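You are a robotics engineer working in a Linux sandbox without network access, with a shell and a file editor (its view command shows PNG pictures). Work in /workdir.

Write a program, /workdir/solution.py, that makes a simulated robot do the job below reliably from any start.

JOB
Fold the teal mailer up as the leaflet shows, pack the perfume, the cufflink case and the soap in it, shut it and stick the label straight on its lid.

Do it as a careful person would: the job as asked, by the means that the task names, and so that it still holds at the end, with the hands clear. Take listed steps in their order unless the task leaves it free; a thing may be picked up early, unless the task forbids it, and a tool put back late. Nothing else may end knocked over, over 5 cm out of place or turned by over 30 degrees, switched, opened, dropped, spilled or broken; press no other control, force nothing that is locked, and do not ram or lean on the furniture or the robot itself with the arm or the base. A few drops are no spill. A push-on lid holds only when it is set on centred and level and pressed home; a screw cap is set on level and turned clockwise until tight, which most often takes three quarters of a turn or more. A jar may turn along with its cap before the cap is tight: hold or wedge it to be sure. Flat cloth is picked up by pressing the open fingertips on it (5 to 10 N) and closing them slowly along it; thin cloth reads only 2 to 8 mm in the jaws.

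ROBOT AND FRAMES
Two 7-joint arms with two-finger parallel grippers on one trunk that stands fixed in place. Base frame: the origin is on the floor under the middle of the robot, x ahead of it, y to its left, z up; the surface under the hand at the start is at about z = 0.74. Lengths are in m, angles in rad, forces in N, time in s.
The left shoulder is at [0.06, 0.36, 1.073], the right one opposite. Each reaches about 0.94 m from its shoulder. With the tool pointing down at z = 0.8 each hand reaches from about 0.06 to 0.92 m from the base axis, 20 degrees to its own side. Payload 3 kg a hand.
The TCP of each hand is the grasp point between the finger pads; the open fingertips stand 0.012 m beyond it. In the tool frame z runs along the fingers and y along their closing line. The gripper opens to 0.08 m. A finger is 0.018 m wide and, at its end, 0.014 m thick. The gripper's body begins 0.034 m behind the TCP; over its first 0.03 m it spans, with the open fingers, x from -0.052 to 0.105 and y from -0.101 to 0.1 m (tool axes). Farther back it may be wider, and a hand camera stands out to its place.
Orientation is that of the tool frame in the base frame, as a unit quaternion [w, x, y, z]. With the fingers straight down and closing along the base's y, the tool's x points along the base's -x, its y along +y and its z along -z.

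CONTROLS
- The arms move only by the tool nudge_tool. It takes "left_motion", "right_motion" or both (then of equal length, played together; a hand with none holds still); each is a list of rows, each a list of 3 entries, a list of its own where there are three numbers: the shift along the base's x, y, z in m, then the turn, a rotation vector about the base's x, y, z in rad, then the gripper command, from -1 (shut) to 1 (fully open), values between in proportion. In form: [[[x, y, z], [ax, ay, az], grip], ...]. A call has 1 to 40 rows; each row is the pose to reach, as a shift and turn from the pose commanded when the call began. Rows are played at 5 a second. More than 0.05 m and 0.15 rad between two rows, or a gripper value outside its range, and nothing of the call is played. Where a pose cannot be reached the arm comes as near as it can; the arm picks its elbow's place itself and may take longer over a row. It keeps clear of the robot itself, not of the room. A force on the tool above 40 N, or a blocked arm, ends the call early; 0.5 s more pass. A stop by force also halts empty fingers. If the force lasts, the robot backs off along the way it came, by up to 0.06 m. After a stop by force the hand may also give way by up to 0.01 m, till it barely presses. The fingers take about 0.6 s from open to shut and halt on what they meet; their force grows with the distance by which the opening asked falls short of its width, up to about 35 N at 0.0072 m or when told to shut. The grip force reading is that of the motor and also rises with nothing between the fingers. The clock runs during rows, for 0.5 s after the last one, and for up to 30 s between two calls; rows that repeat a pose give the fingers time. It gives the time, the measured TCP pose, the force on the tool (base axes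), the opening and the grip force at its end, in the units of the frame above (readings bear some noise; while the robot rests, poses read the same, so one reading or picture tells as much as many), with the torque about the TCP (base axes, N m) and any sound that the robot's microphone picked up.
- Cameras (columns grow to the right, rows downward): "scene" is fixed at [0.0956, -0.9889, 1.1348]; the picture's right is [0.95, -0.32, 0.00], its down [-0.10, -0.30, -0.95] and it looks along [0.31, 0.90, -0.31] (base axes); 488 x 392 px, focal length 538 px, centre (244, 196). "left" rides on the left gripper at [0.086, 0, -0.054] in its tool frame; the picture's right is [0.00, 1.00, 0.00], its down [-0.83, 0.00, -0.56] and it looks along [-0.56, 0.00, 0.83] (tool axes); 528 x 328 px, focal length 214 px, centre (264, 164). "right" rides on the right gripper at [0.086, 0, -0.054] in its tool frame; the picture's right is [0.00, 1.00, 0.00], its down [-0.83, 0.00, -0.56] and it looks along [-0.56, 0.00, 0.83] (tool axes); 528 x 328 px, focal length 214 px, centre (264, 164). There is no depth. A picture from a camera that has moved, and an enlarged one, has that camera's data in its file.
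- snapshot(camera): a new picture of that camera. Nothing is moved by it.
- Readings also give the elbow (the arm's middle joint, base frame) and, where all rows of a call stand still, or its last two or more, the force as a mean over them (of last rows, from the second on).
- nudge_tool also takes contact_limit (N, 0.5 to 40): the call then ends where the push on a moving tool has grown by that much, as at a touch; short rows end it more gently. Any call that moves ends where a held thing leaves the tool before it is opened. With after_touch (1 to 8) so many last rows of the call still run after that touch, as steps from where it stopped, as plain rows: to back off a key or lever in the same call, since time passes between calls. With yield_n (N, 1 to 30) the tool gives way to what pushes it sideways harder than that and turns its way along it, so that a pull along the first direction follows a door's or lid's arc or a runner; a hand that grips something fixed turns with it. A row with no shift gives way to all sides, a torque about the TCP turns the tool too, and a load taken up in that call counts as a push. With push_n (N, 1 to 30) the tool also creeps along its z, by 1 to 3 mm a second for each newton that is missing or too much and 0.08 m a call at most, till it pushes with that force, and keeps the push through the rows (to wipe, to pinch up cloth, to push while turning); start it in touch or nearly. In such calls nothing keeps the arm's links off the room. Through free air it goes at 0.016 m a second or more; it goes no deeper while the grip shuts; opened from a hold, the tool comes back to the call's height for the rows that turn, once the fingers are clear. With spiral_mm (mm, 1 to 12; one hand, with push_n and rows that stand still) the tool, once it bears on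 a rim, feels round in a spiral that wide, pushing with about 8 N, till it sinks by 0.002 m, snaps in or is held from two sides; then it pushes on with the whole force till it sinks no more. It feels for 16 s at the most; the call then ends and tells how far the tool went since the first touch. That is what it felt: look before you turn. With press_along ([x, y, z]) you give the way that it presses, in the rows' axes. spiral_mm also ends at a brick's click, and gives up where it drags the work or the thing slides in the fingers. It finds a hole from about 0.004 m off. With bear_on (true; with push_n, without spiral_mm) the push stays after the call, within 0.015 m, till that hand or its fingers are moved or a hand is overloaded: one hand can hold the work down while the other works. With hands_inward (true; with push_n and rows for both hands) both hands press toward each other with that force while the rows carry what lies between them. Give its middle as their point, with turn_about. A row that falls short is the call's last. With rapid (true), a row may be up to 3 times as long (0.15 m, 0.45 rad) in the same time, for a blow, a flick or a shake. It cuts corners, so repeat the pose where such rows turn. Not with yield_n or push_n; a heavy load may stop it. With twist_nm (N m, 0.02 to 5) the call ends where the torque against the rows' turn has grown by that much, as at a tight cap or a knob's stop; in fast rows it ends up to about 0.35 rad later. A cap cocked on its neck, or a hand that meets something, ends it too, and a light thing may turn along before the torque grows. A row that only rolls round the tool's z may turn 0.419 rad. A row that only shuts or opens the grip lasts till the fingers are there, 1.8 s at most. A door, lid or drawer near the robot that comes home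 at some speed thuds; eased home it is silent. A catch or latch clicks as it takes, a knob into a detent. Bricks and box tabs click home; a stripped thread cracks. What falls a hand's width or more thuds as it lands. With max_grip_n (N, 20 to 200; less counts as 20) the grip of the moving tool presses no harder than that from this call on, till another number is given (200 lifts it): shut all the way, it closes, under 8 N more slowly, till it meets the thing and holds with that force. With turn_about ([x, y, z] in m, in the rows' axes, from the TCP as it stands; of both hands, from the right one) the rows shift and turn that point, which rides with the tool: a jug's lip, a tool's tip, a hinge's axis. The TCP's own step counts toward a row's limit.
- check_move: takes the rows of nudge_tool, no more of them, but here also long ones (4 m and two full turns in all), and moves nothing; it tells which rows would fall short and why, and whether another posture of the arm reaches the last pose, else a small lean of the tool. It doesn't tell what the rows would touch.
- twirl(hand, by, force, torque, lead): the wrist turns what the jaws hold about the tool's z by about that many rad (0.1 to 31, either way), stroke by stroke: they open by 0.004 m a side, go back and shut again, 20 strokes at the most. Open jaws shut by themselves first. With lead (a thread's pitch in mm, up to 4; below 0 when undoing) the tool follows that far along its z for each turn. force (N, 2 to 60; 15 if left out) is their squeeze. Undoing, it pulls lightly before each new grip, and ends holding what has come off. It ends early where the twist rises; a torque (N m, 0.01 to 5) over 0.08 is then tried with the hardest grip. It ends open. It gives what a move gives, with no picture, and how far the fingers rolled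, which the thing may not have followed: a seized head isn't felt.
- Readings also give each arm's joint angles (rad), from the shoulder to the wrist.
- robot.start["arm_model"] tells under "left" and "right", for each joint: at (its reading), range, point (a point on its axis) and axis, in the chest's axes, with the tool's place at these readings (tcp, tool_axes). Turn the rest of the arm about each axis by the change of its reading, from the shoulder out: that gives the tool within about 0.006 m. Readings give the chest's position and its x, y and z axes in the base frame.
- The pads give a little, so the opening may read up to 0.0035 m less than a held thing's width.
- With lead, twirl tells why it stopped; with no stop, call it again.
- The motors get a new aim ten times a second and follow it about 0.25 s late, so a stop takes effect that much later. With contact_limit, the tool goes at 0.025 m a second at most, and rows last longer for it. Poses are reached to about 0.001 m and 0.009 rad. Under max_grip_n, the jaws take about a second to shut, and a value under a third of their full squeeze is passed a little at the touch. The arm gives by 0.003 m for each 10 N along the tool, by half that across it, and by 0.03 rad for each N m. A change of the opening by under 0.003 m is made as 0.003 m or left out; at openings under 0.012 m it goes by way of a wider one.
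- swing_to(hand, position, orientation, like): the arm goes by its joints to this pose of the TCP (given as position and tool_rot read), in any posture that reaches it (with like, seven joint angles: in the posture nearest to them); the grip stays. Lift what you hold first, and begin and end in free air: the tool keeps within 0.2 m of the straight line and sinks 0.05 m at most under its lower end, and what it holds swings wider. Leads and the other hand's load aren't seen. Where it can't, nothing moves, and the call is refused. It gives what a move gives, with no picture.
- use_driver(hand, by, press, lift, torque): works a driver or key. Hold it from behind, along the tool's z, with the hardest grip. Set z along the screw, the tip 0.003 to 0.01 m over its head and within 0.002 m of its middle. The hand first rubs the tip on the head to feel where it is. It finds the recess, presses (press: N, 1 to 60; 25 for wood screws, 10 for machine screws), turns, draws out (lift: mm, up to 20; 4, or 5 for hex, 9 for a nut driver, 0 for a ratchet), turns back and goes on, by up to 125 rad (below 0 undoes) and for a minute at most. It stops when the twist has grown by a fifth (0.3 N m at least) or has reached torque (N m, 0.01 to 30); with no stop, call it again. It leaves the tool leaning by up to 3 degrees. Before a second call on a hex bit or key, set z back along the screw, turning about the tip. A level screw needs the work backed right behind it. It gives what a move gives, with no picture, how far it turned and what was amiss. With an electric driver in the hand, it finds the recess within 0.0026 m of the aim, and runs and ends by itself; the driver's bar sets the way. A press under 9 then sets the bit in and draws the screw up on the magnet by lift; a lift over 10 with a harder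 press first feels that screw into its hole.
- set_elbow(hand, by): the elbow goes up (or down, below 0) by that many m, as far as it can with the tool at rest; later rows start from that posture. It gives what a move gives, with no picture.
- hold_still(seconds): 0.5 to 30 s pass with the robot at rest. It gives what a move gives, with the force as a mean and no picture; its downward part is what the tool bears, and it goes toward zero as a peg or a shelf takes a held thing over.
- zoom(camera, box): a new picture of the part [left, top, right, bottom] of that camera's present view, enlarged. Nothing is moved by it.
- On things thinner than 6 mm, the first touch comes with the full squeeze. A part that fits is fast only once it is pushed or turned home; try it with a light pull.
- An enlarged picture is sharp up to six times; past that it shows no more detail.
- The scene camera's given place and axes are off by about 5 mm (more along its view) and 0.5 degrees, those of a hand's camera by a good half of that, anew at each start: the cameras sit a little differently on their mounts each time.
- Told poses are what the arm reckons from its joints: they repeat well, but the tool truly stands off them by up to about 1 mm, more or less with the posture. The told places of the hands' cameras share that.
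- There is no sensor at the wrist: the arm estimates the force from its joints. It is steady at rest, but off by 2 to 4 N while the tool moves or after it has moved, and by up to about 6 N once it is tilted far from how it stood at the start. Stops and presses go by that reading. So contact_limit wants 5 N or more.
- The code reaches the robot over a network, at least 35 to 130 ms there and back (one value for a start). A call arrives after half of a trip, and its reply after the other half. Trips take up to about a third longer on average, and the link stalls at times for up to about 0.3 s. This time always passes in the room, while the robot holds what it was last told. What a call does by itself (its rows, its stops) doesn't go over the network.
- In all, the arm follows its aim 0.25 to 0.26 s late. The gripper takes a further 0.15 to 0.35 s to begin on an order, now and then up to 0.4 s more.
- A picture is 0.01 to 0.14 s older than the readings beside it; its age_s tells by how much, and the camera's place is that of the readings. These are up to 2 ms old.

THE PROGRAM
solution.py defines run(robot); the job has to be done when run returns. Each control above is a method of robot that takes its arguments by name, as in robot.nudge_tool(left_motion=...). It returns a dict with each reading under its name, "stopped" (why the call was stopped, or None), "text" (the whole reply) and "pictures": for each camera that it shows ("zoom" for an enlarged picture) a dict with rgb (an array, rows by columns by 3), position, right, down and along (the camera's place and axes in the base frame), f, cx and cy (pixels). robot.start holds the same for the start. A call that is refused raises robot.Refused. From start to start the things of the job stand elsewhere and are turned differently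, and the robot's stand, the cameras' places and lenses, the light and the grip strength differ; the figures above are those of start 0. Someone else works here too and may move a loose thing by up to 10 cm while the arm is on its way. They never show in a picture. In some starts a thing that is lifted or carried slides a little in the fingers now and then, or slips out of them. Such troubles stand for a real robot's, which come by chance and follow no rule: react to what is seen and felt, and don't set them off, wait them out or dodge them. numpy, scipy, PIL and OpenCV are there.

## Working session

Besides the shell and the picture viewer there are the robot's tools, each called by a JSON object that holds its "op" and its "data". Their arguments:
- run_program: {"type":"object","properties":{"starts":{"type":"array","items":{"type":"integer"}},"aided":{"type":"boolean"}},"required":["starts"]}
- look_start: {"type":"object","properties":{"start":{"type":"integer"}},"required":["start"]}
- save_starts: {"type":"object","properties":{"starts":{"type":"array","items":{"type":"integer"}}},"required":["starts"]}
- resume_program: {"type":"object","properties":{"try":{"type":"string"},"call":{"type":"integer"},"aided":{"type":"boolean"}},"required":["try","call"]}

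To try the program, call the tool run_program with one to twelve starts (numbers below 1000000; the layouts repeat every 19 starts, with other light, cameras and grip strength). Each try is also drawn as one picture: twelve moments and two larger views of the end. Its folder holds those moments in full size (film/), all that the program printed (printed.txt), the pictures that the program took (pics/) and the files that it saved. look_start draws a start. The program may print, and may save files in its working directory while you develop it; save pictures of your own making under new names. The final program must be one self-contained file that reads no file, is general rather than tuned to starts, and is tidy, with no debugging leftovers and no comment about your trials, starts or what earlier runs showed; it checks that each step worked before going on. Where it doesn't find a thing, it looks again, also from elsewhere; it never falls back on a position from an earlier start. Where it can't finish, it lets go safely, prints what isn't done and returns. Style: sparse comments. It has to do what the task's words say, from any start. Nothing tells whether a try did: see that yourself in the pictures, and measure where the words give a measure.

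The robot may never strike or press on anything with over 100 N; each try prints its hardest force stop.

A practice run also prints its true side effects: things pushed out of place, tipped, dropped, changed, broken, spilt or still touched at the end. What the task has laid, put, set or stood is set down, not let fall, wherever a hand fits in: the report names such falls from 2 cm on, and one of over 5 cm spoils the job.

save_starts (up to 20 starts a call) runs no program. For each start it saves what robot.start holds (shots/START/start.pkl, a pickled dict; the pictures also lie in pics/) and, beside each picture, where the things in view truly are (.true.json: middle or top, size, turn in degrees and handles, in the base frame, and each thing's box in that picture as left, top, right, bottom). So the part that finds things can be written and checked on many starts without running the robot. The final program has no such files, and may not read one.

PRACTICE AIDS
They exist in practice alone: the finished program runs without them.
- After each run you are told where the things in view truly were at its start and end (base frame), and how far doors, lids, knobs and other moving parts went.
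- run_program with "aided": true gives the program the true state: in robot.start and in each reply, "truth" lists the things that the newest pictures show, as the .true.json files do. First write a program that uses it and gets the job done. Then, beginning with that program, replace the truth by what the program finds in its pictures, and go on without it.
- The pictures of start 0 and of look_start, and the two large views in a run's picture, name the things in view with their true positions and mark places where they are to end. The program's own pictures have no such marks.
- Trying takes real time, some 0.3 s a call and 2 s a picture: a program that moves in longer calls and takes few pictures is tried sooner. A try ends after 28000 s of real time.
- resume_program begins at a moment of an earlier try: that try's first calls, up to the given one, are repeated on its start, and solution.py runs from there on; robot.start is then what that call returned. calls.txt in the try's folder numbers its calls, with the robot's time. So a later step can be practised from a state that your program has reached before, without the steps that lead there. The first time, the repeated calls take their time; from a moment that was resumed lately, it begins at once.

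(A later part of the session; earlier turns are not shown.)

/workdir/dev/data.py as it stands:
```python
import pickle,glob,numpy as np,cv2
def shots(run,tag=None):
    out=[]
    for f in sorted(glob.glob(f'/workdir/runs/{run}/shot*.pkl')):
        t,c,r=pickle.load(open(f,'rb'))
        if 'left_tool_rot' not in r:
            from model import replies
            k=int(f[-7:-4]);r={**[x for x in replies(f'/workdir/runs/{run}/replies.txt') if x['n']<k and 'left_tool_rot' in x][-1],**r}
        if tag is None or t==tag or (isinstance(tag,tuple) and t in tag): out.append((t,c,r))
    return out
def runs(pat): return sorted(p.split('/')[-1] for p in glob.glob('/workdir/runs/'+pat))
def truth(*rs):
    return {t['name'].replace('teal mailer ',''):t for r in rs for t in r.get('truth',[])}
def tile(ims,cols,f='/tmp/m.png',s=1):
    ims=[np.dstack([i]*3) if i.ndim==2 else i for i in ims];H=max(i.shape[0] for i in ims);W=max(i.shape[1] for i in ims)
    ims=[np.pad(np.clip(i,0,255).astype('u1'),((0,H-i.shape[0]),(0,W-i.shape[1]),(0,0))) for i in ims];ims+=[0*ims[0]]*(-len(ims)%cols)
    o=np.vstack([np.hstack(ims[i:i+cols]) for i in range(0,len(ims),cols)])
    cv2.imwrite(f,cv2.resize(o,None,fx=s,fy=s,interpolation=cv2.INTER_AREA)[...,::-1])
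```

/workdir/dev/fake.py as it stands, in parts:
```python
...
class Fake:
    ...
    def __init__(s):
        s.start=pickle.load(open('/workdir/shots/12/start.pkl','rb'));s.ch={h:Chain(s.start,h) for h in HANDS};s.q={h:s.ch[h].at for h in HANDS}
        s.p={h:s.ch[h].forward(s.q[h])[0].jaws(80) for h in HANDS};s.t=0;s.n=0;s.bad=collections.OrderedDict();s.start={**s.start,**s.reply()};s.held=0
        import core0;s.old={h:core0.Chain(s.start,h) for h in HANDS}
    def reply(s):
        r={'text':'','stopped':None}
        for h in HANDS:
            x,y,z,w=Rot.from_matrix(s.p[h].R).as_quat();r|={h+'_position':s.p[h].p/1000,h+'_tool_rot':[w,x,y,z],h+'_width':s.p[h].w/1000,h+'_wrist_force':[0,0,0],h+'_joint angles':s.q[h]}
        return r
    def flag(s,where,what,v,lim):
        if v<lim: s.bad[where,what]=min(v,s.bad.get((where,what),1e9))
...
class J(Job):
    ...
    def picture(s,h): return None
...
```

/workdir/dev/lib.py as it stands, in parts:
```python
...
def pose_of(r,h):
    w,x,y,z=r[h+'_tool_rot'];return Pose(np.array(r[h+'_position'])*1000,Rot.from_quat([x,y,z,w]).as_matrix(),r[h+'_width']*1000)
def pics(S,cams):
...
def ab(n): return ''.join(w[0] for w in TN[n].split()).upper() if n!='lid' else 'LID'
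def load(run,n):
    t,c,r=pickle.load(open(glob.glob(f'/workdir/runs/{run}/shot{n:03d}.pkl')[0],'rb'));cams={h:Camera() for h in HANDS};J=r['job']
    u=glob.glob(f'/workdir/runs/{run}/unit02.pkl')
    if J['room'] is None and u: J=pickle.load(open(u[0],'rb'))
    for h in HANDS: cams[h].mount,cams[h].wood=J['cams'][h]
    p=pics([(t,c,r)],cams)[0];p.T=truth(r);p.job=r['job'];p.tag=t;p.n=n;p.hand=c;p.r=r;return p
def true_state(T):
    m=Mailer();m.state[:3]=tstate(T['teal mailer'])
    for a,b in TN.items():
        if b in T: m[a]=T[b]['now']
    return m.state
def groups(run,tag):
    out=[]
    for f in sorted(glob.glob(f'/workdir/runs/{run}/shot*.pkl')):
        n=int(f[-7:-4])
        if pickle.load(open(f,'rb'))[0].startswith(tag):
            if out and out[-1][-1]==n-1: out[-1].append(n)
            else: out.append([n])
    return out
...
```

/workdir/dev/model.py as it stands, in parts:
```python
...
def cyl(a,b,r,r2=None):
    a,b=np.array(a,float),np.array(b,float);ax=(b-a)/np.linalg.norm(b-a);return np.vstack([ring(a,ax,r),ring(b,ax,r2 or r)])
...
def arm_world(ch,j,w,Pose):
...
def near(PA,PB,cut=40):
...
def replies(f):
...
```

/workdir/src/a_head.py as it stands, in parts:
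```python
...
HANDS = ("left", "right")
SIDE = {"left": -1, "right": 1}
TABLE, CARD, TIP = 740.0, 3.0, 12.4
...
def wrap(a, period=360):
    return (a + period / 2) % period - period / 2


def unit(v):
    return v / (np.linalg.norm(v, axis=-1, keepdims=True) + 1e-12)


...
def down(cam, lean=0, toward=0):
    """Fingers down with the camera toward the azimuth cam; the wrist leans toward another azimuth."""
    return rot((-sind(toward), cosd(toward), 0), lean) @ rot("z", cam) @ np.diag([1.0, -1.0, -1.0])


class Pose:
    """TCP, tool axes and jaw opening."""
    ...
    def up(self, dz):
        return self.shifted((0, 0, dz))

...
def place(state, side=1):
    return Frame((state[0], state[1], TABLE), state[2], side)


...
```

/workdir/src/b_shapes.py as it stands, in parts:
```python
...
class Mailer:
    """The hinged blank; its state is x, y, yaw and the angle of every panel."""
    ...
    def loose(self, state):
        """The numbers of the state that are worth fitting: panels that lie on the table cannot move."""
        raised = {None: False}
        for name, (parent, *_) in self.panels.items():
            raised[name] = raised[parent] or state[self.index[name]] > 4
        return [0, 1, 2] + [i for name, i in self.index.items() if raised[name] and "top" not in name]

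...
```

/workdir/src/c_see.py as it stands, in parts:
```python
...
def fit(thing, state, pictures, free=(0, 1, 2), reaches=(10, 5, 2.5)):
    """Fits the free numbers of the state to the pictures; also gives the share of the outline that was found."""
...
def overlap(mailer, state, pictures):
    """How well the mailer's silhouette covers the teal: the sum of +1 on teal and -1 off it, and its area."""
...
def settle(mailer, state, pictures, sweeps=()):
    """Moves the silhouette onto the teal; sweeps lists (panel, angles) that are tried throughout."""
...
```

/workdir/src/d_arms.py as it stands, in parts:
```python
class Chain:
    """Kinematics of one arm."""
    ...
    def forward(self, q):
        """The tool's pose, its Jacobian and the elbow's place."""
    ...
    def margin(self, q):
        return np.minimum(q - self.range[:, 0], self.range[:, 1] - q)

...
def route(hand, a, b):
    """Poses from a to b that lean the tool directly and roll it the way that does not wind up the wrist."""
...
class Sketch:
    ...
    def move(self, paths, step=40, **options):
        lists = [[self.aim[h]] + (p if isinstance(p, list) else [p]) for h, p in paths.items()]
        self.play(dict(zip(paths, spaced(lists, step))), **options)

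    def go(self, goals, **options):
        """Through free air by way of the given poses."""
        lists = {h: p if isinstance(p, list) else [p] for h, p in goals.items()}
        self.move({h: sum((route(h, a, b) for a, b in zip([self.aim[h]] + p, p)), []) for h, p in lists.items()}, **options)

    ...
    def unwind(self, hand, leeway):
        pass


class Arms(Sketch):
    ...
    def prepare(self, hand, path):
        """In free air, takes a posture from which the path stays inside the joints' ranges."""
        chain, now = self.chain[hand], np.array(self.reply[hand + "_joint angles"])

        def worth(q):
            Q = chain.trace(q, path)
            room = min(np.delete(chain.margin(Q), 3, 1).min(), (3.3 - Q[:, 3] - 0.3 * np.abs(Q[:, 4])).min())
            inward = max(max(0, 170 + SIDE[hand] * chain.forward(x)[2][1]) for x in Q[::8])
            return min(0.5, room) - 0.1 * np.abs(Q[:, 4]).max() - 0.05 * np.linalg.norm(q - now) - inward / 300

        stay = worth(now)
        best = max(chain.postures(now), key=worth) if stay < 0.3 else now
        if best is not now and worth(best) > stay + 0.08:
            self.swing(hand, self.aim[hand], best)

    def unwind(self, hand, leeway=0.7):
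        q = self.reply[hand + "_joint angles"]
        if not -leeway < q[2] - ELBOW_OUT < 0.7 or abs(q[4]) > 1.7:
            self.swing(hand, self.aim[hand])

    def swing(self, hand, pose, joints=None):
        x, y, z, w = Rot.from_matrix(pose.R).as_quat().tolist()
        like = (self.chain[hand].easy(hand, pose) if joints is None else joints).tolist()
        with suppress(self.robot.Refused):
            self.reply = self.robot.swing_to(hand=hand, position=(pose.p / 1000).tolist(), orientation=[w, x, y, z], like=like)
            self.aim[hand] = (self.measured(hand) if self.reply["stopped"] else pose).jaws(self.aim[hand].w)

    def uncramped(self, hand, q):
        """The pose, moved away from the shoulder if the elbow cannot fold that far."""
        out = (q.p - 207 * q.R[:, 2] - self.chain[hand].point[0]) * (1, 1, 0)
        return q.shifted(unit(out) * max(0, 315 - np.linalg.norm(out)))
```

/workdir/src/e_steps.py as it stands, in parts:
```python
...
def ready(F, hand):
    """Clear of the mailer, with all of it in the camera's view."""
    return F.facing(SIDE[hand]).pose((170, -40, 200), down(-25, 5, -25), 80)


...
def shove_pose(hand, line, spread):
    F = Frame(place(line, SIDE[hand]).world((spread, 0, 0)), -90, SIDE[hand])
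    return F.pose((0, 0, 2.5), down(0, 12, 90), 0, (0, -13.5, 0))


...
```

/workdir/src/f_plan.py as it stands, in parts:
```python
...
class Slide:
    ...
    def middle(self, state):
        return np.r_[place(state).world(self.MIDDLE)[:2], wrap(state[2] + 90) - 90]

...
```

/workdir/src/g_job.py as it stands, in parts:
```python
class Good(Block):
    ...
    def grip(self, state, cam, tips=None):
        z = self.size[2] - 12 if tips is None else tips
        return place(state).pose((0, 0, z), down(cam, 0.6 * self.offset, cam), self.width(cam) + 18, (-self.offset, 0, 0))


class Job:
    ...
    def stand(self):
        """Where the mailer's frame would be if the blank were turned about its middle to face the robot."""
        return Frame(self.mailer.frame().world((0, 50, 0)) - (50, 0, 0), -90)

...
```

```bash
cd /workdir && ./ed <<'E'
@@ g_job
    def views(self, poses):
        """Takes the hands to their poses, keeping their height until they are nearly there, and their pictures."""
        poses = {h: self.arms.uncramped(h, q) for h, q in poses.items()}
        self.arms.go({h: [q.up(max(0, min(self.arms.aim[h].p[2], TABLE + 210) - q.p[2])), q] for h, q in poses.items()})
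        for hand in poses:
            self.arms.unwind(hand)
        return [self.picture(h) for h in poses]
=>
    def views(self, poses):
        self.arms.visit(poses)
        return [self.picture(h) for h in poses]
@@ g_job
                self.arms.go({hand: self.arms.uncramped(hand, ready(stand, hand).up(higher))})
=>
                self.arms.visit({hand: ready(stand, hand).up(higher)})
@@ d_arms
    def prepare(self, hand, path):
        """In free air
=>
    def visit(self, poses):
        """Takes the hands to poses in the open, keeping their height until they are nearly there."""
        poses = {h: self.uncramped(h, q) for h, q in poses.items()}
        try:
            self.go({h: [q.up(max(0, min(self.aim[h].p[2], TABLE + 210) - q.p[2])), q] for h, q in poses.items()})
        except Cramped:
            for hand, pose in poses.items():
                self.swing(hand, pose)
            self.go(poses)
        for hand in poses:
            self.unwind(hand)

    def prepare(self, hand, path):
        """In free air
@@ dev/fake.py
s.arms.go({h:s.arms.uncramped(h,ready(s.stand(),h))})
=>
s.arms.visit({h:ready(s.stand(),h)})
@@ dev/fake.py
                s.flag(where,f'{h[0]} stretch',s.q[h][3]*100,65)
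=>
                s.flag(where,f'{h[0]} stretch',s.q[h][3]*100,65);s.flag(where,f'{h[0]} own',100*(3.3-s.q[h][3]-.3*abs(s.q[h][4])),18)
E
cat > /tmp/t_look.py <<'E'
from lib import *
import sys
def test(run,g,verbose=True):
    P=[load(run,n) for n in g];m=Mailer();m.state=P[0].job['mailer'].copy();tr=true_state(P[-1].T)
    names=[n for n in m.panels if abs(m[n]-round(m[n]))<1e-9 and m[n]>0]
    s=settle(m,m.state,P,[(n,range(0,121,15)) for n in names]);s,share=fit(m,s,P,m.loose(s),(6,4,2.5));a,b=overlap(m,s,P)
    print(run[4:],g[0],len(g),f'sh={share:.2f} ov={a/b:.2f}',wrap(s-tr)[:3],*[f'{ab(n)}:{s[i]:.0f}/{tr[i]:.0f}' for n,i in m.index.items() if abs(s[i]-tr[i])>5])
if __name__=='__main__':
  for run in runs(sys.argv[1]):
    for g in groups(run,'look'):
        if load(run,g[0]).job['mailer'][3:].any(): test(run,g)
E
./py /tmp/t_look.py '066*'; ./fk 0 11 12 14
```

```text
start12 76 2 sh=0.89 ov=0.97 [ 0.3 -1.6  0. ] LID:4/-2 TF:-11/-0
start12 83 2 sh=0.90 ov=0.96 [ 0.3 -1.5 -0.1] BW:39/44
start12 99 2 sh=0.62 ov=0.94 [ 0.5 -1.7 -0.6] FW:105/83
start12 105 1 sh=0.93 ov=0.91 [ 1.4 -0.3  0. ] RLW:7/0
start12 109 2 sh=0.72 ov=0.97 [ 0.6 -0.9 -0.2] FW:101/83
start12 118 2 sh=0.69 ov=0.94 [ 0.4 -0.9  0. ] FW:100/83 BW:82/145
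start12 124 1 sh=0.81 ov=0.90 [-0.4 -0.2 -0.2] TF:5/-1
start12 126 1 sh=0.80 ov=0.90 [-0.4 -0.2 -0.2]
start12 128 1 sh=0.84 ov=0.88 [-0.3 -0.3 -0.4] RBE:-15/-6
start12 130 1 sh=0.81 ov=0.90 [-0.1  0.  -0.3] TF:4/-1
start14 86 2 sh=0.91 ov=0.96 [1.4 1.2 0.1]
start14 94 2 sh=0.92 ov=0.96 [ 1.1  0.9 -0.4]
start14 110 2 sh=0.69 ov=0.94 [ 1.7  1.2 -0. ] FW:104/85 RFE:-1/-10 LFE:-2/-10
start14 117 1 sh=0.93 ov=0.94 [2.2 1.  0.2] RFE:-0/-10 LFE:-1/-10
start14 120 2 sh=0.89 ov=0.96 [1.9 1.  0.1] FW:90/85 RFE:-0/-10 LFE:-1/-10
start14 129 2 sh=0.77 ov=0.94 [0.6 0.7 0.3] FW:90/85 BW:82/145 TF:6/-1 RFE:-0/-10 LFE:-1/-10
start14 135 1 sh=0.87 ov=0.92 [ 0.3  1.1 -0.1] RFE:-0/-10 LFE:-1/-10
start14 146 1 sh=0.83 ov=0.92 [2.7 0.7 0.3] RFE:-0/-10 LFE:70/76
start14 153 1 sh=0.85 ov=0.83 [3.2 1.5 0.2] RFE:-0/-10 LFE:77/84 LIW:30/37
start14 166 2 sh=0.58 ov=0.90 [ 3.1 -0.5  1.4] TF:7/2 RFE:-5/-11 ROW:-18/2 RIW:17/0 LFE:61/78 LBE:62/75
start14 172 1 sh=0.80 ov=0.84 [ 0.6 -0.1 -0.5] RFE:1/-11 RBE:-14/-6 LFE:77/85 LBE:63/75
start14 174 1 sh=0.79 ov=0.84 [ 0.7 -0.1 -0.5] RFE:1/-11 RBE:-13/-6 LFE:76/85 LBE:64/75
start14 176 1 sh=0.80 ov=0.82 [ 1.3  0.4 -0.1] RFE:1/-11 RBE:-14/-6 LFE:75/85 LBE:66/75
start14 178 1 sh=0.78 ov=0.84 [ 0.7 -0.4 -0.4] RFE:1/-11 RBE:-14/-6 LFE:77/85 LBE:64/75
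start30 71 2 sh=0.90 ov=0.97 [ 0.5 -0.4 -0.2] LID:3/-2
== 0 t=845 calls=296 swings=21 lift:325,-70(60) front:460,-10(1) back:375,-35(50) left:430,-10(42) right:470,-15(16) finish:445,-10(16)
   cuff>561,318 perf>421,358 soap>501,418 386,-209,-30 329,-125,-68 325,-70,-90 460,-10,-90 375,-35,-90 430,-10,-90 470,-15,-90 445,-10,-90
   visit+4 r own -8; lift_back+9 r own 11; lift_back+11 r own 15; lift_back+16 r own 15; visit+4 l own 9; shove+2 l own 16; shove+2 r own 15; shove+4 r own 18; shove+8 r right back ear -1; shove+8 r right wing -1; shove+8 r lid -1; shove+9 r lid -1; shove+9 r right back ear -1; shove+9 r right wing -1; fold_front l6/lobe 26; pinch_wall+6 r own -1; free_wall+3 r own -11; fold_back+5 l own 17; fold_back+10 l own 17; pinch_wall+3 r own -5; pinch_wall+5 r own -4; visit body/lobe 20; fold_ears lobe/lobe 1; lock_side+22 r own 10; fold_ears w6/lobe 14; lay_label+3 r own 10; lay_label+4 r own 15; lay_label+7 r own 14
== 11 t=731 calls=262 swings=15 lift:395,0(3) front:460,0(1) back:450,0(2) left:510,0(1) right:510,0(2) finish:510,0(8)
   perf>521,370 cuff>421,310 soap>641,350 395,0,-90 460,0,-90
   visit body/lobe 19; curl_side+11 l room 8; fold_ears w6/lobe 17; lay_label+3 r own 16; visit+4 r own 17
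== 12 t=733 calls=266 swings=11 lift:440,5(2) front:545,0(29) back:480,0(1) left:510,0(1) right:520,40(1) finish:505,15(1)
   cuff>715,286 perf>635,346 440,5,-90 545,0,-90 480,0,-90 510,0,-90 520,40,-90
   shove+8 l left wing 4; visit body/lobe 13; stow+6 l left wing -1
== 14 t=772 calls=272 swings=18 lift:420,-20(1) front:460,-5(1) back:460,-5(1) left:460,-5(18) right:460,-5(20) finish:480,60(11)
   soap>429,370 perf>569,330 cuff>649,410 435,-21,-135 420,-13,-98 420,-20,-90 460,-5,-90
   visit body/lobe 19; fold_ears w6/lobe 15; visit+4 r own 17
```

```bash
cd /workdir && cat > /tmp/v6.py <<'E'
from lib import *
import model,core0
st=pickle.load(open('/workdir/shots/12/start.pkl','rb'));old={h:core0.Chain(st,h) for h in HANDS}
out=[]
for run in runs('066*')+runs('015*')+runs('04[2-9]*')+runs('06[0-2]*'):
  try: R=model.replies(f'runs/{run}/replies.txt')
  except Exception: continue
  for r in R:
    for h in HANDS:
        q=r.get(h+'_joint angles')
        if q is None or q[3]<2.7: continue
        P=model.arm_world(old[h],q,r[h+'_width']*1000,Pose)
        d=model.near({k:v for k,v in P.items() if k in('lobe','w6','l6','l7','body','cam','knob')},{k:P[k] for k in('upper','up2')},60)
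        if d: out.append((round(d[0][0]),d[0][1],d[0][2],run,r['n'],h,np.round(q,2).tolist()))
seen=set()
for o in sorted(out):
    k=(o[0],o[3],o[5])
    if k not in seen and len(seen)<16: seen.add(k);print(*o)
E
./py /tmp/v6.py
```

```text
34 lobe upper 015_start6 5 right [-0.13, 0.2, 0.51, 2.98, -0.88, -0.2, 1.08]
54 lobe upper 015_start6 2 right [0.07, 0.24, 0.39, 2.96, -0.68, -0.22, -0.4]
```

View /workdir/runs/066_start30/film/11_167s.png

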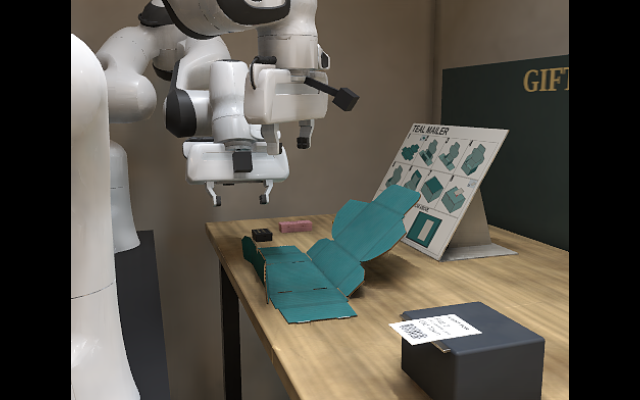

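```bash
cd /workdir && cat > /tmp/v6.py <<'E'
from lib import *
import model,core0
st=pickle.load(open('/workdir/shots/12/start.pkl','rb'));old={h:core0.Chain(st,h) for h in HANDS}
R=model.replies('runs/066_start30/replies.txt');r=[x for x in R if x['n']==86][0]
A={h:model.arm_world(old[h],r[h+'_joint angles'],r[h+'_width']*1000,Pose) for h in HANDS};P=A['left']
for k in P: print(k,P[k].min(0).round(),P[k].max(0).round())
print(model.near(A['left'],A['right'],150)[:3])
print(model.near({k:v for k,v in P.items() if k in('l7','body','cam','knob','cw','cable')},{k:P[k] for k in('upper','up2','lobe','fore')},100)[:5])
E
./py /tmp/v6.py; grep -h "out of reach\|blocked" runs/*/replies.txt | sed 's/[0-9.]\+/N/g' | cut -c1-230 | sort | uniq -c | sort -rn | head -14
```

```text
tip+ [364.  92. 862.] [379. 115. 884.]
fin+ [371.  98. 878.] [390. 127. 912.]
tip- [271.  86. 865.] [285. 108. 887.]
fin- [260.  91. 881.] [278. 120. 915.]
body [223.  91. 900.] [427. 172. 989.]
cw [311.  68. 930.] [345. 104. 976.]
cam [304. 190. 890.] [333. 228. 925.]
stalk [313. 156. 912.] [329. 205. 959.]
l7 [281. 100. 967.] [ 369.  197. 1038.]
knob [232. 104. 978.] [ 298.  188. 1035.]
cable [364. 122. 970.] [ 423.  159. 1001.]
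l6 [ 280.  114. 1007.] [ 370.  240. 1158.]
w6 [267. 160. 991.] [ 367.  306. 1110.]
lobe [334. 206. 987.] [ 450.  449. 1169.]
fore [ 260.  367. 1071.] [ 375.  630. 1288.]
elb [ 170.  498. 1120.] [ 297.  685. 1330.]
upper [-25. 275. 743.] [ 145.  445. 1113.]
up2 [   1.  324. 1021.] [ 214.  652. 1284.]
[(132.5, 'cw', 'body')]
[(27.3, 'l7', 'lobe'), (61.1, 'cable', 'lobe'), (66.0, 'body', 'lobe'), (75.3, 'knob', 'lobe'), (78.0, 'cam', 'lobe')]
      6 left hand out of reach, approached as far as the arm can: row N (row N: the arm would meet the robot's body; short by N m and N rad)
      5 right hand out of reach, approached as far as the arm can: row N (row N: the arm would meet the other arm; short by N m and N rad)
      3 right hand out of reach, approached as far as the arm can: row N (row N: joint N at its end (N is at the shoulder); short by N m and N rad)
      2 right hand out of reach, approached as far as the arm can: row N (row N: joint N, N at its end (N is at the shoulder); short by N m and N rad)
      2 left hand out of reach, approached as far as the arm can: row N (row N: the arm is stretched; short by N m and N rad)
      1 stopped in row N (right hand): the arm was blocked (arm near the robot's body); the commanded pose is now the measured one
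      1 left hand out of reach, approached as far as the arm can: row N (row N: joint N, N at its end (N is at the shoulder); short by N m and N rad)
```

```bash
cd /workdir && ls runs/066_start30/pics | head -8; ls runs/066_start30/pics | wc -l; cat > /tmp/v7.py <<'E'
from lib import *
import model,core0,json
st=pickle.load(open('/workdir/shots/11/start.pkl','rb'));old={h:core0.Chain(st,h) for h in HANDS}
R=model.replies('runs/066_start30/replies.txt');r=[x for x in R if 'left_width' in x][-1]
c=st['pictures']['scene'];im=cv2.imread('runs/066_start30/film/11_167s.png')[:,71:569,::-1];im=cv2.resize(im,(976,784))
for h,col in zip(HANDS,((255,0,0),(0,255,0))):
    P=model.arm_world(old[h],r[h+'_joint angles'],r[h+'_width']*1000,Pose)
    for k in('lobe','body','upper'):
        v=(P[k]-np.array(c['position'])*1000)@np.array([c['right'],c['down'],c['along']]).T;u=2*(v[:,:2]/v[:,2:]*c['f']+(c['cx'],c['cy']))
        cv2.polylines(im,[cv2.convexHull(u.astype(np.int32))],True,col,1)
tile([im[:560,:640]],1)
E
./py /tmp/v7.py
```

```text
000_left.json
000_left.png
000_right.json
000_right.png
000_scene.json
000_scene.png
002_left.json
002_left.png
46
```

View /tmp/m.png

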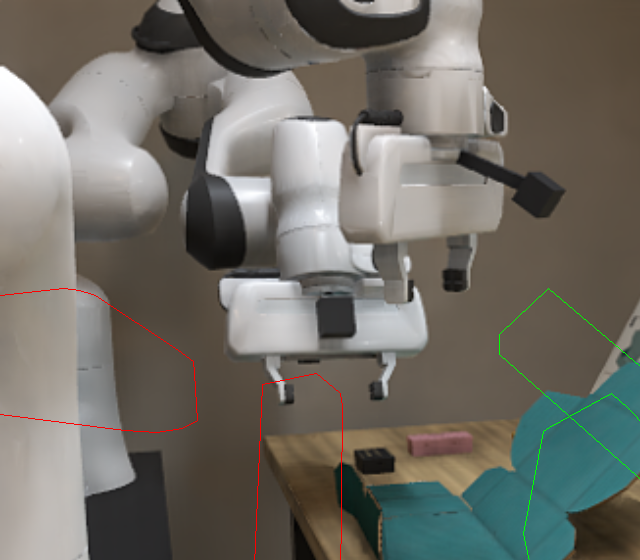

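```bash
cd /workdir && cat > /tmp/v7.py <<'E'
from lib import *
import model,core0,json
ims=[]
for k in (0,11):
  st=pickle.load(open(f'/workdir/shots/{k}/start.pkl','rb'));old={h:core0.Chain(st,h) for h in HANDS};r=st
  c=st['pictures']['scene'];im=cv2.resize(c['rgb'],None,fx=1.5,fy=1.5)
  for h,col in zip(HANDS,((255,0,0),(0,255,0))):
    P=model.arm_world(old[h],r[h+'_joint angles'],r[h+'_width']*1000,Pose);print(h,P['lobe'].mean(0),P['w6'].mean(0),np.round(st['arm_model'][h]['axis'][5],2))
    for k in('lobe','body','upper'):
        v=(P[k]-np.array(c['position'])*1000)@np.array([c['right'],c['down'],c['along']]).T;u=1.5*(v[:,:2]/v[:,2:]*c['f']+(c['cx'],c['cy']))
        cv2.polylines(im,[cv2.convexHull(u.astype(np.int32))],True,col,1)
  ims.append(im)
tile(ims,2)
E
./py /tmp/v7.py; grep -n "class Chain" -A22 dev/core0.py
```

```text
left [ 549.4  170.9 1307.9] [ 576.2   52.6 1286. ] [ 0.5  0.9 -0. ]
right [ 315.7 -282.3 1252.3] [ 384.9 -372.3 1210.1] [ 0.  1. -0.]
left [ 306.   390.2 1258.6] [ 366.6  293.2 1218. ] [ 0.1  1.  -0. ]
right [ 424.1 -196.  1290.6] [ 519.4 -264.2 1256.1] [-0.2  1.  -0. ]
79:class Chain:
80-    """Kinematics of one arm, in mm."""
81-
82-    def __init__(self, start, h):
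83-        m = start["arm_model"][h]
84-        C, c = np.array(start["chest axes"]).T, np.array(start["chest position"])
85-        self.at, self.range = np.array(m["at"]), np.array(m["range"])
86-        self.point = (np.array(m["point"]) @ C.T + c) * 1000
87-        self.axis = np.array(m["axis"]) @ C.T
88-        self.axis /= np.linalg.norm(self.axis, axis=1)[:, None]
89-        self.tcp, self.R = (C @ m["tcp"] + c) * 1000, C @ np.array(m["tool_axes"]).T
90-
91-    def forward(self, q):
92-        R, t, points, axes = np.eye(3), np.zeros(3), [], []
93-        for p, a, Q in zip(self.point, self.axis, Rot.from_rotvec(self.axis * (q - self.at)[:, None]).as_matrix()):
94-            points.append(R @ p + t)
95-            axes.append(R @ a)
96-            t, R = t + R @ (p - Q @ p), R @ Q
97-        return R @ self.tcp + t, R @ self.R, np.array(points), np.array(axes)
98-
99-    def follow(self, q, pose, steps=3):
100-        q = np.array(q, float)
101-        for _ in range(steps):
```

View /tmp/m.png

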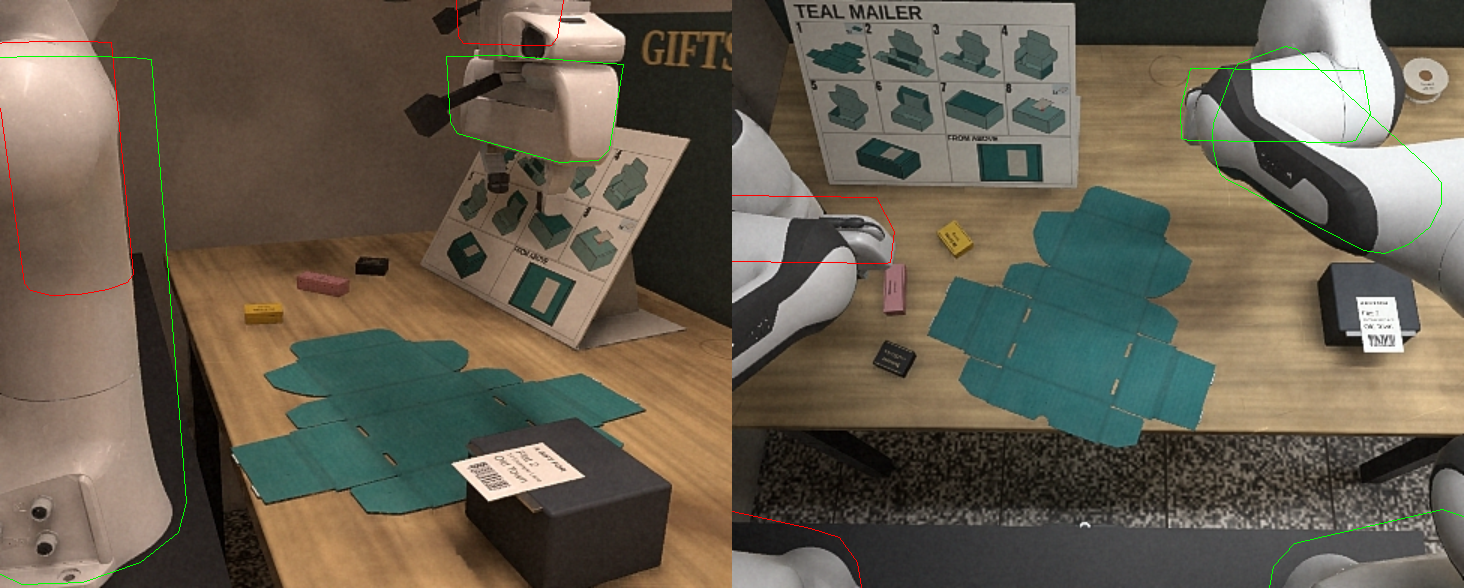

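```bash
cd /workdir && grep "left_joint\|left_position\|^==" runs/066_start30/replies.txt | tail -15 | paste - - - | cut -c1-160; tail -5 runs/066_start30/log.txt | cut -c1-200; grep -A22 "^== 86" runs/066_start30/replies.txt | cut -c1-420 | grep -v "^right_\|^chest"
```

```text
== 88 nudge_tool	left_position: [0.3259, 0.1013, 0.8773]	left_joint angles: [-1.216, 1.044, 1.478, 2.815, -1.456, 0.681, 0.038]
== 89 nudge_tool	left_position: [0.3259, 0.1013, 0.8773]	left_joint angles: [-1.216, 1.042, 1.478, 2.815, -1.456, 0.681, 0.038]
== 90 nudge_tool	left_position: [0.3257, 0.1012, 0.8774]	left_joint angles: [-1.216, 1.042, 1.478, 2.815, -1.456, 0.681, 0.038]
== 91 nudge_tool	left_position: [0.3258, 0.1013, 0.8773]	left_joint angles: [-1.216, 1.042, 1.478, 2.815, -1.456, 0.681, 0.038]
== 92 nudge_tool	left_position: [0.3258, 0.1013, 0.8773]	left_joint angles: [-1.216, 1.042, 1.478, 2.815, -1.456, 0.681, 0.038]
90 165s look+8   !! left hand out of reach, approached as far as the arm can: row 1 (row 1: the arm would meet the robot's body; s
  !! Stopped out of reach
  >look 398,4,-91 share=0.90 ov=0.83 cpu=0.0 err=-4.3,-1.4,1.7 LFE:-1/-12 RFE:-2/-12
91 166s withdraw+8   !! left hand out of reach, approached as far as the arm can: row 3 (row 3: the arm would meet the robot's body; s
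92 167s withdraw+8   !! left hand out of reach, approached as far as the arm can: row 3 (row 3: the arm would meet the robot's body; s
== 86 nudge_tool
time_s: 159.3
left_position: [0.3259, 0.1015, 0.8774]
left_tool_rot: [0.123, 0.67, 0.72, -0.133]
left_wrist_force: [-0.3, 1.4, -0.5]
left_ft_torque: [-0.2, -0.16, -0.07]
left_width: 0.08
left_grasp_force: 0.1
left_joint angles: [-1.216, 1.044, 1.478, 2.817, -1.457, 0.681, 0.038]
left_elbow: [0.2332, 0.591, 1.225]
left hand out of reach, approached as far as the arm can: row 2 (row 2: the arm would meet the robot's body; short by 0.027 m and 0.122 rad)
left joints allow a turn about the tool's z of: [3.665, 0.0]
right joints allow a turn about the tool's z of: [4.712, -1.745]
```

```bash
cd /workdir; ./ed <<'E'
@@ dev/model.py
a6=ax[5];T=p-R[:,2]*207
=>
a6=ax[5]*-np.sign(ch.point[0,1]);T=p-R[:,2]*207
@@ dev/model.py
    P['upper']=cyl(pts[0]-[0,0,330],pts[0]+[0,0,40],85)
=>
    P['upper']=cyl(pts[0]-[0,0,330],pts[0]+[0,0,40],70);P['sh']=np.vstack([cyl(pts[0]-95*ax[1],pts[0]+95*ax[1],55),cyl(pts[0]-130*ax[1],pts[0]+130*ax[1],25)])
E
cat > /tmp/v6.py <<'E'
from lib import *
import model,core0
st=pickle.load(open('/workdir/shots/12/start.pkl','rb'));old={h:core0.Chain(st,h) for h in HANDS}
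print([st['arm_model'][h]['range'][6] for h in HANDS])
own=[];oth=[]
for run in runs('0[1-6]*'):
  try: R=model.replies(f'runs/{run}/replies.txt')
  except Exception: continue
  txt=dict((int(b.split()[0]),b) for b in open(f'runs/{run}/replies.txt').read().split('== ')[1:])
  for r in R:
    if 'left_joint angles' not in r: continue
    flag='OTHER' if 'other arm' in txt[r['n']] else 'BODY' if "robot's body" in txt[r['n']] else ''
    A={h:model.arm_world(old[h],r[h+'_joint angles'],r[h+'_width']*1000,Pose) for h in HANDS}
    d=model.near(A['left'],A['right'],90 if flag else 25)
    if d: oth.append((round(d[0][0]),d[0][1],d[0][2],run,r['n'],flag))
    for h,P in A.items():
        if r[h+'_joint angles'][3]<2.6: continue
        d=model.near({k:v for k,v in P.items() if k in('lobe','w6','l6','l7','body','cam','knob')},{k:P[k] for k in('upper','up2','sh')},60)
        if d: own.append((round(d[0][0]),d[0][1],d[0][2],run,r['n'],flag,h))
for L in own,oth:
  seen=set()
  for o in sorted(L):
    k=(o[3],o[1],o[5])
    if k not in seen and (len(seen)<14 or o[5]): seen.add(k);print(*o)
  print()
E
./py /tmp/v6.py
```

```text
[[-3.64774, 2.07694], [-3.64774, 2.07694]]
5 lobe sh 066_start30 86 BODY left
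5 lobe sh 066_start30 88  left
9 lobe sh 015_start6 5 BODY right
40 lobe sh 015_start6 2  right
48 w6 upper 013_start6 20  right
54 lobe sh 066_start6 48  left
54 lobe upper 013_start6 13  right
57 lobe sh 066_start14 106  left

-12 knob body 055_start6 7 
-10 knob body 056_start6 12 
-7 body body 016_start12 25 
2 lobe knob 016_start12 4 
4 lobe body 013_start6 10 OTHER
7 cam body 012_start6 10 
9 lobe cable 013_start6 16 
16 lobe knob 012_start6 4 
17 lobe lobe 066_start14 52 
18 l6 lobe 063_start0 23 
19 body body 015_start6 1 
19 l6 lobe 066_start14 92 
19 lobe lobe 050_start6 7 
20 lobe knob 014_start6 4 
31 lobe cable 017_start12 3 OTHER
```

```bash
cd /workdir && ./ed <<'E'
@@ d_arms
        """The tool's pose, its Jacobian and the elbow's place."""
=>
        """The tool's pose, its Jacobian and the joints' places."""
@@ d_arms
np.transpose(axes)]), points[3]
=>
np.transpose(axes)]), points
@@ d_arms
    def trace(self, q, path):
=>
    def elbow_room(self, hand, q):
        """How far the wrist's bulge stays from the shoulder, and the elbow from the robot's middle."""
        _, J, points = self.forward(q)
        bulge = points[4] + 85 * SIDE[hand] * J[3:, 5] + 30 * unit(points[3] - points[4])
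        shoulder = points[0] + np.outer((-80, 0, 80), J[3:, 1])
        return min(np.linalg.norm(bulge - shoulder, axis=1).min() - 110, -120 - SIDE[hand] * points[3][1])

    def trace(self, q, path):
@@ d_arms
            room = min(np.delete(chain.margin(Q), 3, 1).min(), (3.3 - Q[:, 3] - 0.3 * np.abs(Q[:, 4])).min())
            inward = max(max(0, 170 + SIDE[hand] * chain.forward(x)[2][1]) for x in Q[::8])
            return min(0.5, room) - 0.1 * np.abs(Q[:, 4]).max() - 0.05 * np.linalg.norm(q - now) - inward / 300
=>
            room = min(0.5, np.delete(chain.margin(Q), 3, 1).min())
            tight = max(0, 50 - min(chain.elbow_room(hand, x) for x in Q[::4]))
            return room - 0.1 * np.abs(Q[:, 4]).max() - 0.05 * np.linalg.norm(q - now) - tight / 200
@@ dev/fake.py
;s.flag(where,f'{h[0]} own',100*(3.3-s.q[h][3]-.3*abs(s.q[h][4])),18)
=>
;s.flag(where,f'{h[0]} own',s.ch[h].elbow_room(h,s.q[h]),25)
@@ e_steps
pose((70, -65, 205), down(-75), 80)
=>
pose((85, -65, 205), down(-80), 80)
E
cat > /tmp/v8.py <<'E'
from lib import *
st=pickle.load(open('/workdir/shots/12/start.pkl','rb'))
print(Chain(st,'left').elbow_room('left',np.array([-1.216, 1.044, 1.478, 2.817, -1.457, 0.681, 0.038])),Chain(st,'right').elbow_room('right',np.array([-0.13, 0.2, 0.51, 2.98, -0.88, -0.2, 1.08])))
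for h in HANDS: print(np.array(st['arm_model'][h]['axis']).tolist())
E
./py /tmp/v8.py; ./fk 0 11 12 14
```

```text
0.5162337546071285 6.71450505265517
[[0.0, 0.0, -1.0], [0.0511, 0.9987, 0.0], [0.3795, -0.0194, -0.925], [0.1043, 0.9943, 0.0219], [-0.8756, 0.0814, 0.4761], [0.0924, 0.9957, -0.0002], [-0.0015, 0.0004, 1.0]]
[[0.0, 0.0, 1.0], [-0.2462, 0.9692, 0.0], [-0.0057, -0.0015, 1.0], [-0.3139, 0.9495, -0.0004], [0.8046, 0.2657, -0.5311], [-0.3137, 0.9495, -0.0001], [0.0002, -0.0001, -1.0]]
== 0 t=851 calls=296 swings=19 lift:325,-70(60) front:460,-10(1) back:375,-35(50) left:430,-10(42) right:470,-15(16) finish:445,-10(16)
   cuff>561,318 perf>421,358 soap>501,418 386,-209,-30 329,-125,-68 325,-70,-90 460,-10,-90 375,-35,-90 430,-10,-90 470,-15,-90 445,-10,-90
   shove+4 l own 24; shove+8 l own -5; shove+8 r right back ear -1; shove+8 r right wing -1; shove+8 r lid -1; shove+9 l own -3; shove+9 r lid -1; shove+9 r right back ear -1; shove+9 r right wing -1; fold_front l6/lobe 26; fold_ears lobe/lobe 6
== 11 t=739 calls=262 swings=14 lift:395,0(3) front:460,0(1) back:450,0(2) left:510,0(1) right:510,0(2) finish:510,0(8)
   perf>521,370 cuff>421,310 soap>641,350 395,0,-90 460,0,-90
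   fold_ears lobe/lobe 12; curl_side+11 l room 8
== 12 t=746 calls=266 swings=11 lift:440,5(2) front:545,0(29) back:480,0(1) left:510,0(1) right:520,40(1) finish:505,15(1)
   cuff>715,286 perf>635,346 440,5,-90 545,0,-90 480,0,-90 510,0,-90 520,40,-90
   shove+8 l left wing 4; fold_ears lobe/lobe 16; stow+6 l left wing -1
== 14 t=779 calls=272 swings=17 lift:420,-20(1) front:460,-5(1) back:460,-5(1) left:460,-5(18) right:460,-5(20) finish:480,60(11)
   soap>429,370 perf>569,330 cuff>649,410 435,-21,-135 420,-13,-98 420,-20,-90 460,-5,-90
   fold_ears lobe/lobe 10
```

```bash
cd /workdir && ./ed <<'E'
@@ d_arms
    def elbow_room(self, hand, q):
        """How far the wrist's bulge stays from the shoulder, and the elbow from the robot's middle."""
        _, J, points = self.forward(q)
        bulge = points[4] + 85 * SIDE[hand] * J[3:, 5] + 30 * unit(points[3] - points[4])
        shoulder = points[0] + np.outer((-80, 0, 80), J[3:, 1])
        return min(np.linalg.norm(bulge - shoulder, axis=1).min() - 110, -120 - SIDE[hand] * points[3][1])
=>
    def balls(self, q):
        """Middles of balls that stand for the wrist and forearm, and for the shoulder."""
        pose, J, points = self.forward(q)
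        inward, back = SIDE[self.hand] * J[3:, 5], unit(points[3] - points[4])
        forearm = points[4] + np.array([(85, 0), (85, 60), (55, 130), (0, 220), (30, 390)]) @ (inward, back)
        return np.vstack([forearm, pose.p - 230 * pose.R[:, 2]]), points[0] + np.outer((-80, 0, 80), J[3:, 1])
@@ d_arms
        m = start["arm_model"][hand]
=>
        self.hand, m = hand, start["arm_model"][hand]
@@ d_arms
    def easy(self, hand, goal):
=>
    def easy(self, goal):
@@ d_arms
        for pose in route(hand, Pose(self.tcp, self.R), goal)
=>
        for pose in route(self.hand, Pose(self.tcp, self.R), goal)
@@ d_arms
.easy(hand, pose)
=>
.easy(pose)
@@ d_arms
    def prepare(self, hand, path):
        pass
=>
    def prepare(self, hand, path, alone=True):
        pass
@@ d_arms
    def prepare(self, hand, path):
        """In free air, takes a posture from which the path stays inside the joints' ranges."""
        chain, now = self.chain[hand], np.array(self.reply[hand + "_joint angles"])
=>
    def joints(self, hand):
        return np.array(self.reply[hand + "_joint angles"])

    def prepare(self, hand, path, alone=True):
        """In free air, takes a posture from which the path stays inside the joints' ranges and clear of the robot."""
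        chain, now = self.chain[hand], self.joints(hand)
        other = [self.chain[h].balls(self.joints(h))[0] for h in HANDS if h != hand and alone]

        def gap(q):
            forearm, shoulder = chain.balls(q)
            return np.linalg.norm(forearm[:, None] - np.vstack([shoulder, *other]), axis=-1).min() - 110
@@ d_arms
            tight = max(0, 50 - min(chain.elbow_room(hand, x) for x in Q[::4]))
            return room - 0.1 * np.abs(Q[:, 4]).max() - 0.05 * np.linalg.norm(q - now) - tight / 200
=>
            tight = max(0, 45 - min(map(gap, Q[::-4])))
            return room - 0.1 * np.abs(Q[:, 4]).max() - 0.05 * np.linalg.norm(q - now) - tight / 120
@@ d_arms
        q = self.reply[hand + "_joint angles"]
=>
        q = self.joints(hand)
@@ e_steps
    arms.unwind(hold, 0.2 if hold == "right" else 0.7)
=>
    arms.unwind(hold, 0.2)
@@ e_steps
    arms.unwind("right", 0.12)
=>
    for hand in HANDS:
        arms.unwind(hand, 0.3)
        arms.prepare(hand, [shove_pose(hand, line, spread) for line in (a, b)], alone=False)
@@ dev/fake.py
s.ch[h].elbow_room(h,s.q[h]),25)
=>
(lambda a,b:np.linalg.norm(a[:,None]-b,axis=-1).min()-110)(*s.ch[h].balls(s.q[h])),22)
@@ dev/fake.py
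s.flag(where.split('+')[0],d[0][1]
=>
s.flag(where.split('+')[0]+(j.pinching or ' ')[0],d[0][1]
E
./fk 0 8 11 12 14 18 2 7
```

```text
== 0 t=859 calls=296 swings=21 lift:325,-70(60) front:460,-10(1) back:375,-35(50) left:430,-10(42) right:470,-15(16) finish:445,-10(16)
   cuff>561,318 perf>421,358 soap>501,418 386,-209,-30 329,-125,-68 325,-70,-90 460,-10,-90 375,-35,-90 430,-10,-90 470,-15,-90 445,-10,-90
   visit+4 r own 17; shove+10 r right back ear -1; shove+10 r right wing -1; shove+10 r lid -1; shove+11 r lid -1; shove+11 r right back ear -1; shove+11 r right wing -1; fold_front  l6/lobe 26; fold_earsr lobe/lobe 20; fold_earsl lobe/w6 12
== 8 t=801 calls=279 swings=19 lift:320,-5(51) front:455,0(1) back:400,5(25) left:465,10(17) right:465,10(16) finish:485,115(35)
   soap>421,410 perf>521,390 cuff>601,470 308,-10,-98 320,-5,-90 455,0,-90 400,5,-90 465,10,-90
   shove+10 r right wing 3; shove+11 r right wing 3; fold_earsr w6/lobe 5; fold_earsl lobe/lobe 19
== 11 t=747 calls=262 swings=16 lift:395,0(3) front:460,0(1) back:450,0(2) left:510,0(1) right:510,0(2) finish:510,0(8)
   perf>521,370 cuff>421,310 soap>641,350 395,0,-90 460,0,-90
   fold_earsr w6/lobe 7; curl_side+11 l room 8; fold_earsl lobe/lobe 12
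== 12 t=746 calls=266 swings=11 lift:440,5(2) front:545,0(29) back:480,0(1) left:510,0(1) right:520,40(1) finish:505,15(1)
   cuff>715,286 perf>635,346 440,5,-90 545,0,-90 480,0,-90 510,0,-90 520,40,-90
   shove+10 l left wing 4; fold_earsr lobe/lobe 16; stow+6 l left wing -1
== 14 t=791 calls=272 swings=20 lift:420,-20(1) front:460,-5(1) back:460,-5(1) left:460,-5(18) right:460,-5(20) finish:480,60(11)
   soap>429,370 perf>569,330 cuff>649,410 435,-21,-135 420,-13,-98 420,-20,-90 460,-5,-90
   fold_earsr w6/lobe 7; fold_earsl lobe/w6 11
== 18 t=802 calls=278 swings=18 lift:350,-55(33) front:460,-10(1) back:400,-35(28) left:455,-10(22) right:500,10(2) finish:470,-10(5)
   perf>421,348 cuff>681,328 350,-55,-90 460,-10,-90 400,-35,-90 455,-10,-90 500,10,-90 470,-10,-90
   set_down+1 l room 1; set_down+2 l room 1; lift_back+9 r own 15; shove+10 r right back ear -1; shove+10 r right wing -1; shove+11 r right back ear -1; shove+11 r right wing -1; fold_earsr w6/lobe 8; pick+6 l room 1; pick+7 l room 1; stow+6 l room 7
== 2 t=826 calls=282 swings=19 lift:420,-20(1) front:460,-5(1) back:460,-5(1) left:460,-5(18) right:460,-5(20) finish:460,-5(8)
   perf>541,348 soap>421,368 cuff>701,288 495,-195,30 463,-154,-8 435,-91,-45 422,-45,-75 420,-20,-90 460,-5,-90
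   fold_earsr w6/lobe 7; fold_earsl lobe/w6 11; stow+6 l left wing -1
== 7 t=851 calls=314 swings=14 lift:405,65(12) front:460,65(11) back:460,145(54) left:515,50(6) right:540,95(16) finish:530,80(22)
   cuff>629,490 perf>489,430 soap>409,490 395,78,-105 405,65,-90 460,82,-82 388,89,-90 400,96,-98 448,120,-98 436,96,-98 424,84,-98 412,101,-90 508,77,-90 460,145,-90 515,50,-90 540,95,-90
   shove+6 r room -5; shove+10 r room -12; shove+11 r room 2; shove+10 r right back ear -1; shove+10 r right wing -0; shove+11 r right wing -1; shove+10 l left wing 7; fold_ears+10 l j6 1; fold_ears+11 l j6 3
```

```bash
cd /workdir && ./ed <<'E'
@@ g_job
max(edge + 130, 420)
=>
max(edge + 130, 380)
@@ dev/fake.py
s.flag(where.split('+')[0]+(j.pinching or ' ')[0],d[0][1]
=>
s.flag((where+f':{i}' if len(sys.argv)>2 else where.split('+')[0])+(j.pinching or ' ')[0],d[0][1]
@@ dev/fake.py
map(int,sys.argv[1:]):
=>
map(int,sys.argv[1:2]):
E
./py dev/fake.py 11 v | tail -1 | cut -c1-1500; ./fk 7 4 13
```

```text
   fold_ears+10:21r w6/lobe 25; fold_ears+10:24r w6/lobe 7; fold_ears+10:27r w6/lobe 7; fold_ears+10:30r w6/lobe 7; fold_ears+11:0r w6/lobe 25; curl_side+11 l room 8; fold_ears+10:21l lobe/lobe 21; fold_ears+10:24l lobe/lobe 12; fold_ears+10:27l lobe/lobe 12; fold_ears+10:30l lobe/lobe 12; fold_ears+11:0l lobe/lobe 22
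== 7 t=771 calls=274 swings=13 lift:405,65(12) front:460,65(11) back:460,145(54) left:515,50(6) right:540,95(16) finish:530,80(22)
   cuff>629,490 perf>489,430 soap>409,490 395,78,-105 405,65,-90 460,145,-90 515,50,-90 540,95,-90
   fold_front+19 l own -4; fold_earsr lobe/lobe 18
== 4 t=772 calls=271 swings=15 lift:430,5(1) front:455,35(4) back:455,50(7) left:510,45(6) right:455,95(36) finish:500,65(103)
   soap>561,410 perf>421,410 437,28,-60 418,17,-90 455,35,-90 455,50,-90 510,45,-90 455,95,-90
   feel_edge  elb/lobe 26; lift_back  elb/lobe 25; visit+4 l j3 8; fold_earsr w6/lobe 14; stow+6 l left wing -0
== 13 t=764 calls=266 swings=16 lift:375,20(11) front:425,15(11) back:425,65(21) left:485,60(15) right:445,115(53) finish:500,85(111)
   cuff>501,438 soap>601,458 375,20,-90 413,15,-90 425,65,-90 485,60,-90 445,115,-90
   visit+4 l j3 -1; shove+10 r room 6; shove+11 r room 7; fold_earsr w6/lobe 11; pick+5 l own -6; pick+6 l own 5; stow+6 l own -0
```

```bash
cd /workdir && ./ed <<'E'
@@ e_steps
(116, 44, -72, 18, -45), (128, 46, -84, 15, -55), (139, 48, -90, 15, -65)),
=>
(116, 44, -72, 20, -40), (128, 46, -84, 19, -45), (139, 48, -90, 19, -47)),
@@ e_steps
[over(a) for a in (140, 120, 100, 85, 75)] + [over(75).up(35), at(75, 125, 85)]}, 20)
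=>
[over(a) for a in (140, 120, 100, 85)] + [at(crease + 14, 50, 72, 18), at(80, 85, 72, 6), at(80, 125, 80)]}, 20)
@@ g_job
        self.arms.move({"left": [grip.up(z) for z in (24, 17, 13, 10, 7, 4, 2, 0)]})
=>
        self.arms.prepare("left", [grip])
        self.arms.move({"left": [grip.up(z) for z in (24, 17, 13, 10, 7, 4, 2, 0)]})
E
./fk 7 11 && ./build
```

```text
== 7 t=771 calls=274 swings=13 lift:405,65(12) front:460,65(11) back:460,145(54) left:515,50(6) right:540,95(16) finish:530,80(22)
   cuff>629,490 perf>489,430 soap>409,490 395,78,-105 405,65,-90 460,145,-90 515,50,-90 540,95,-90
   fold_front+19 l own 14
== 11 t=746 calls=262 swings=16 lift:395,0(3) front:460,0(1) back:450,0(2) left:510,0(1) right:510,0(2) finish:510,0(8)
   perf>521,370 cuff>421,310 soap>641,350 395,0,-90 460,0,-90
   curl_side+11 l room 8; fold_earsl lobe/w6 24
```

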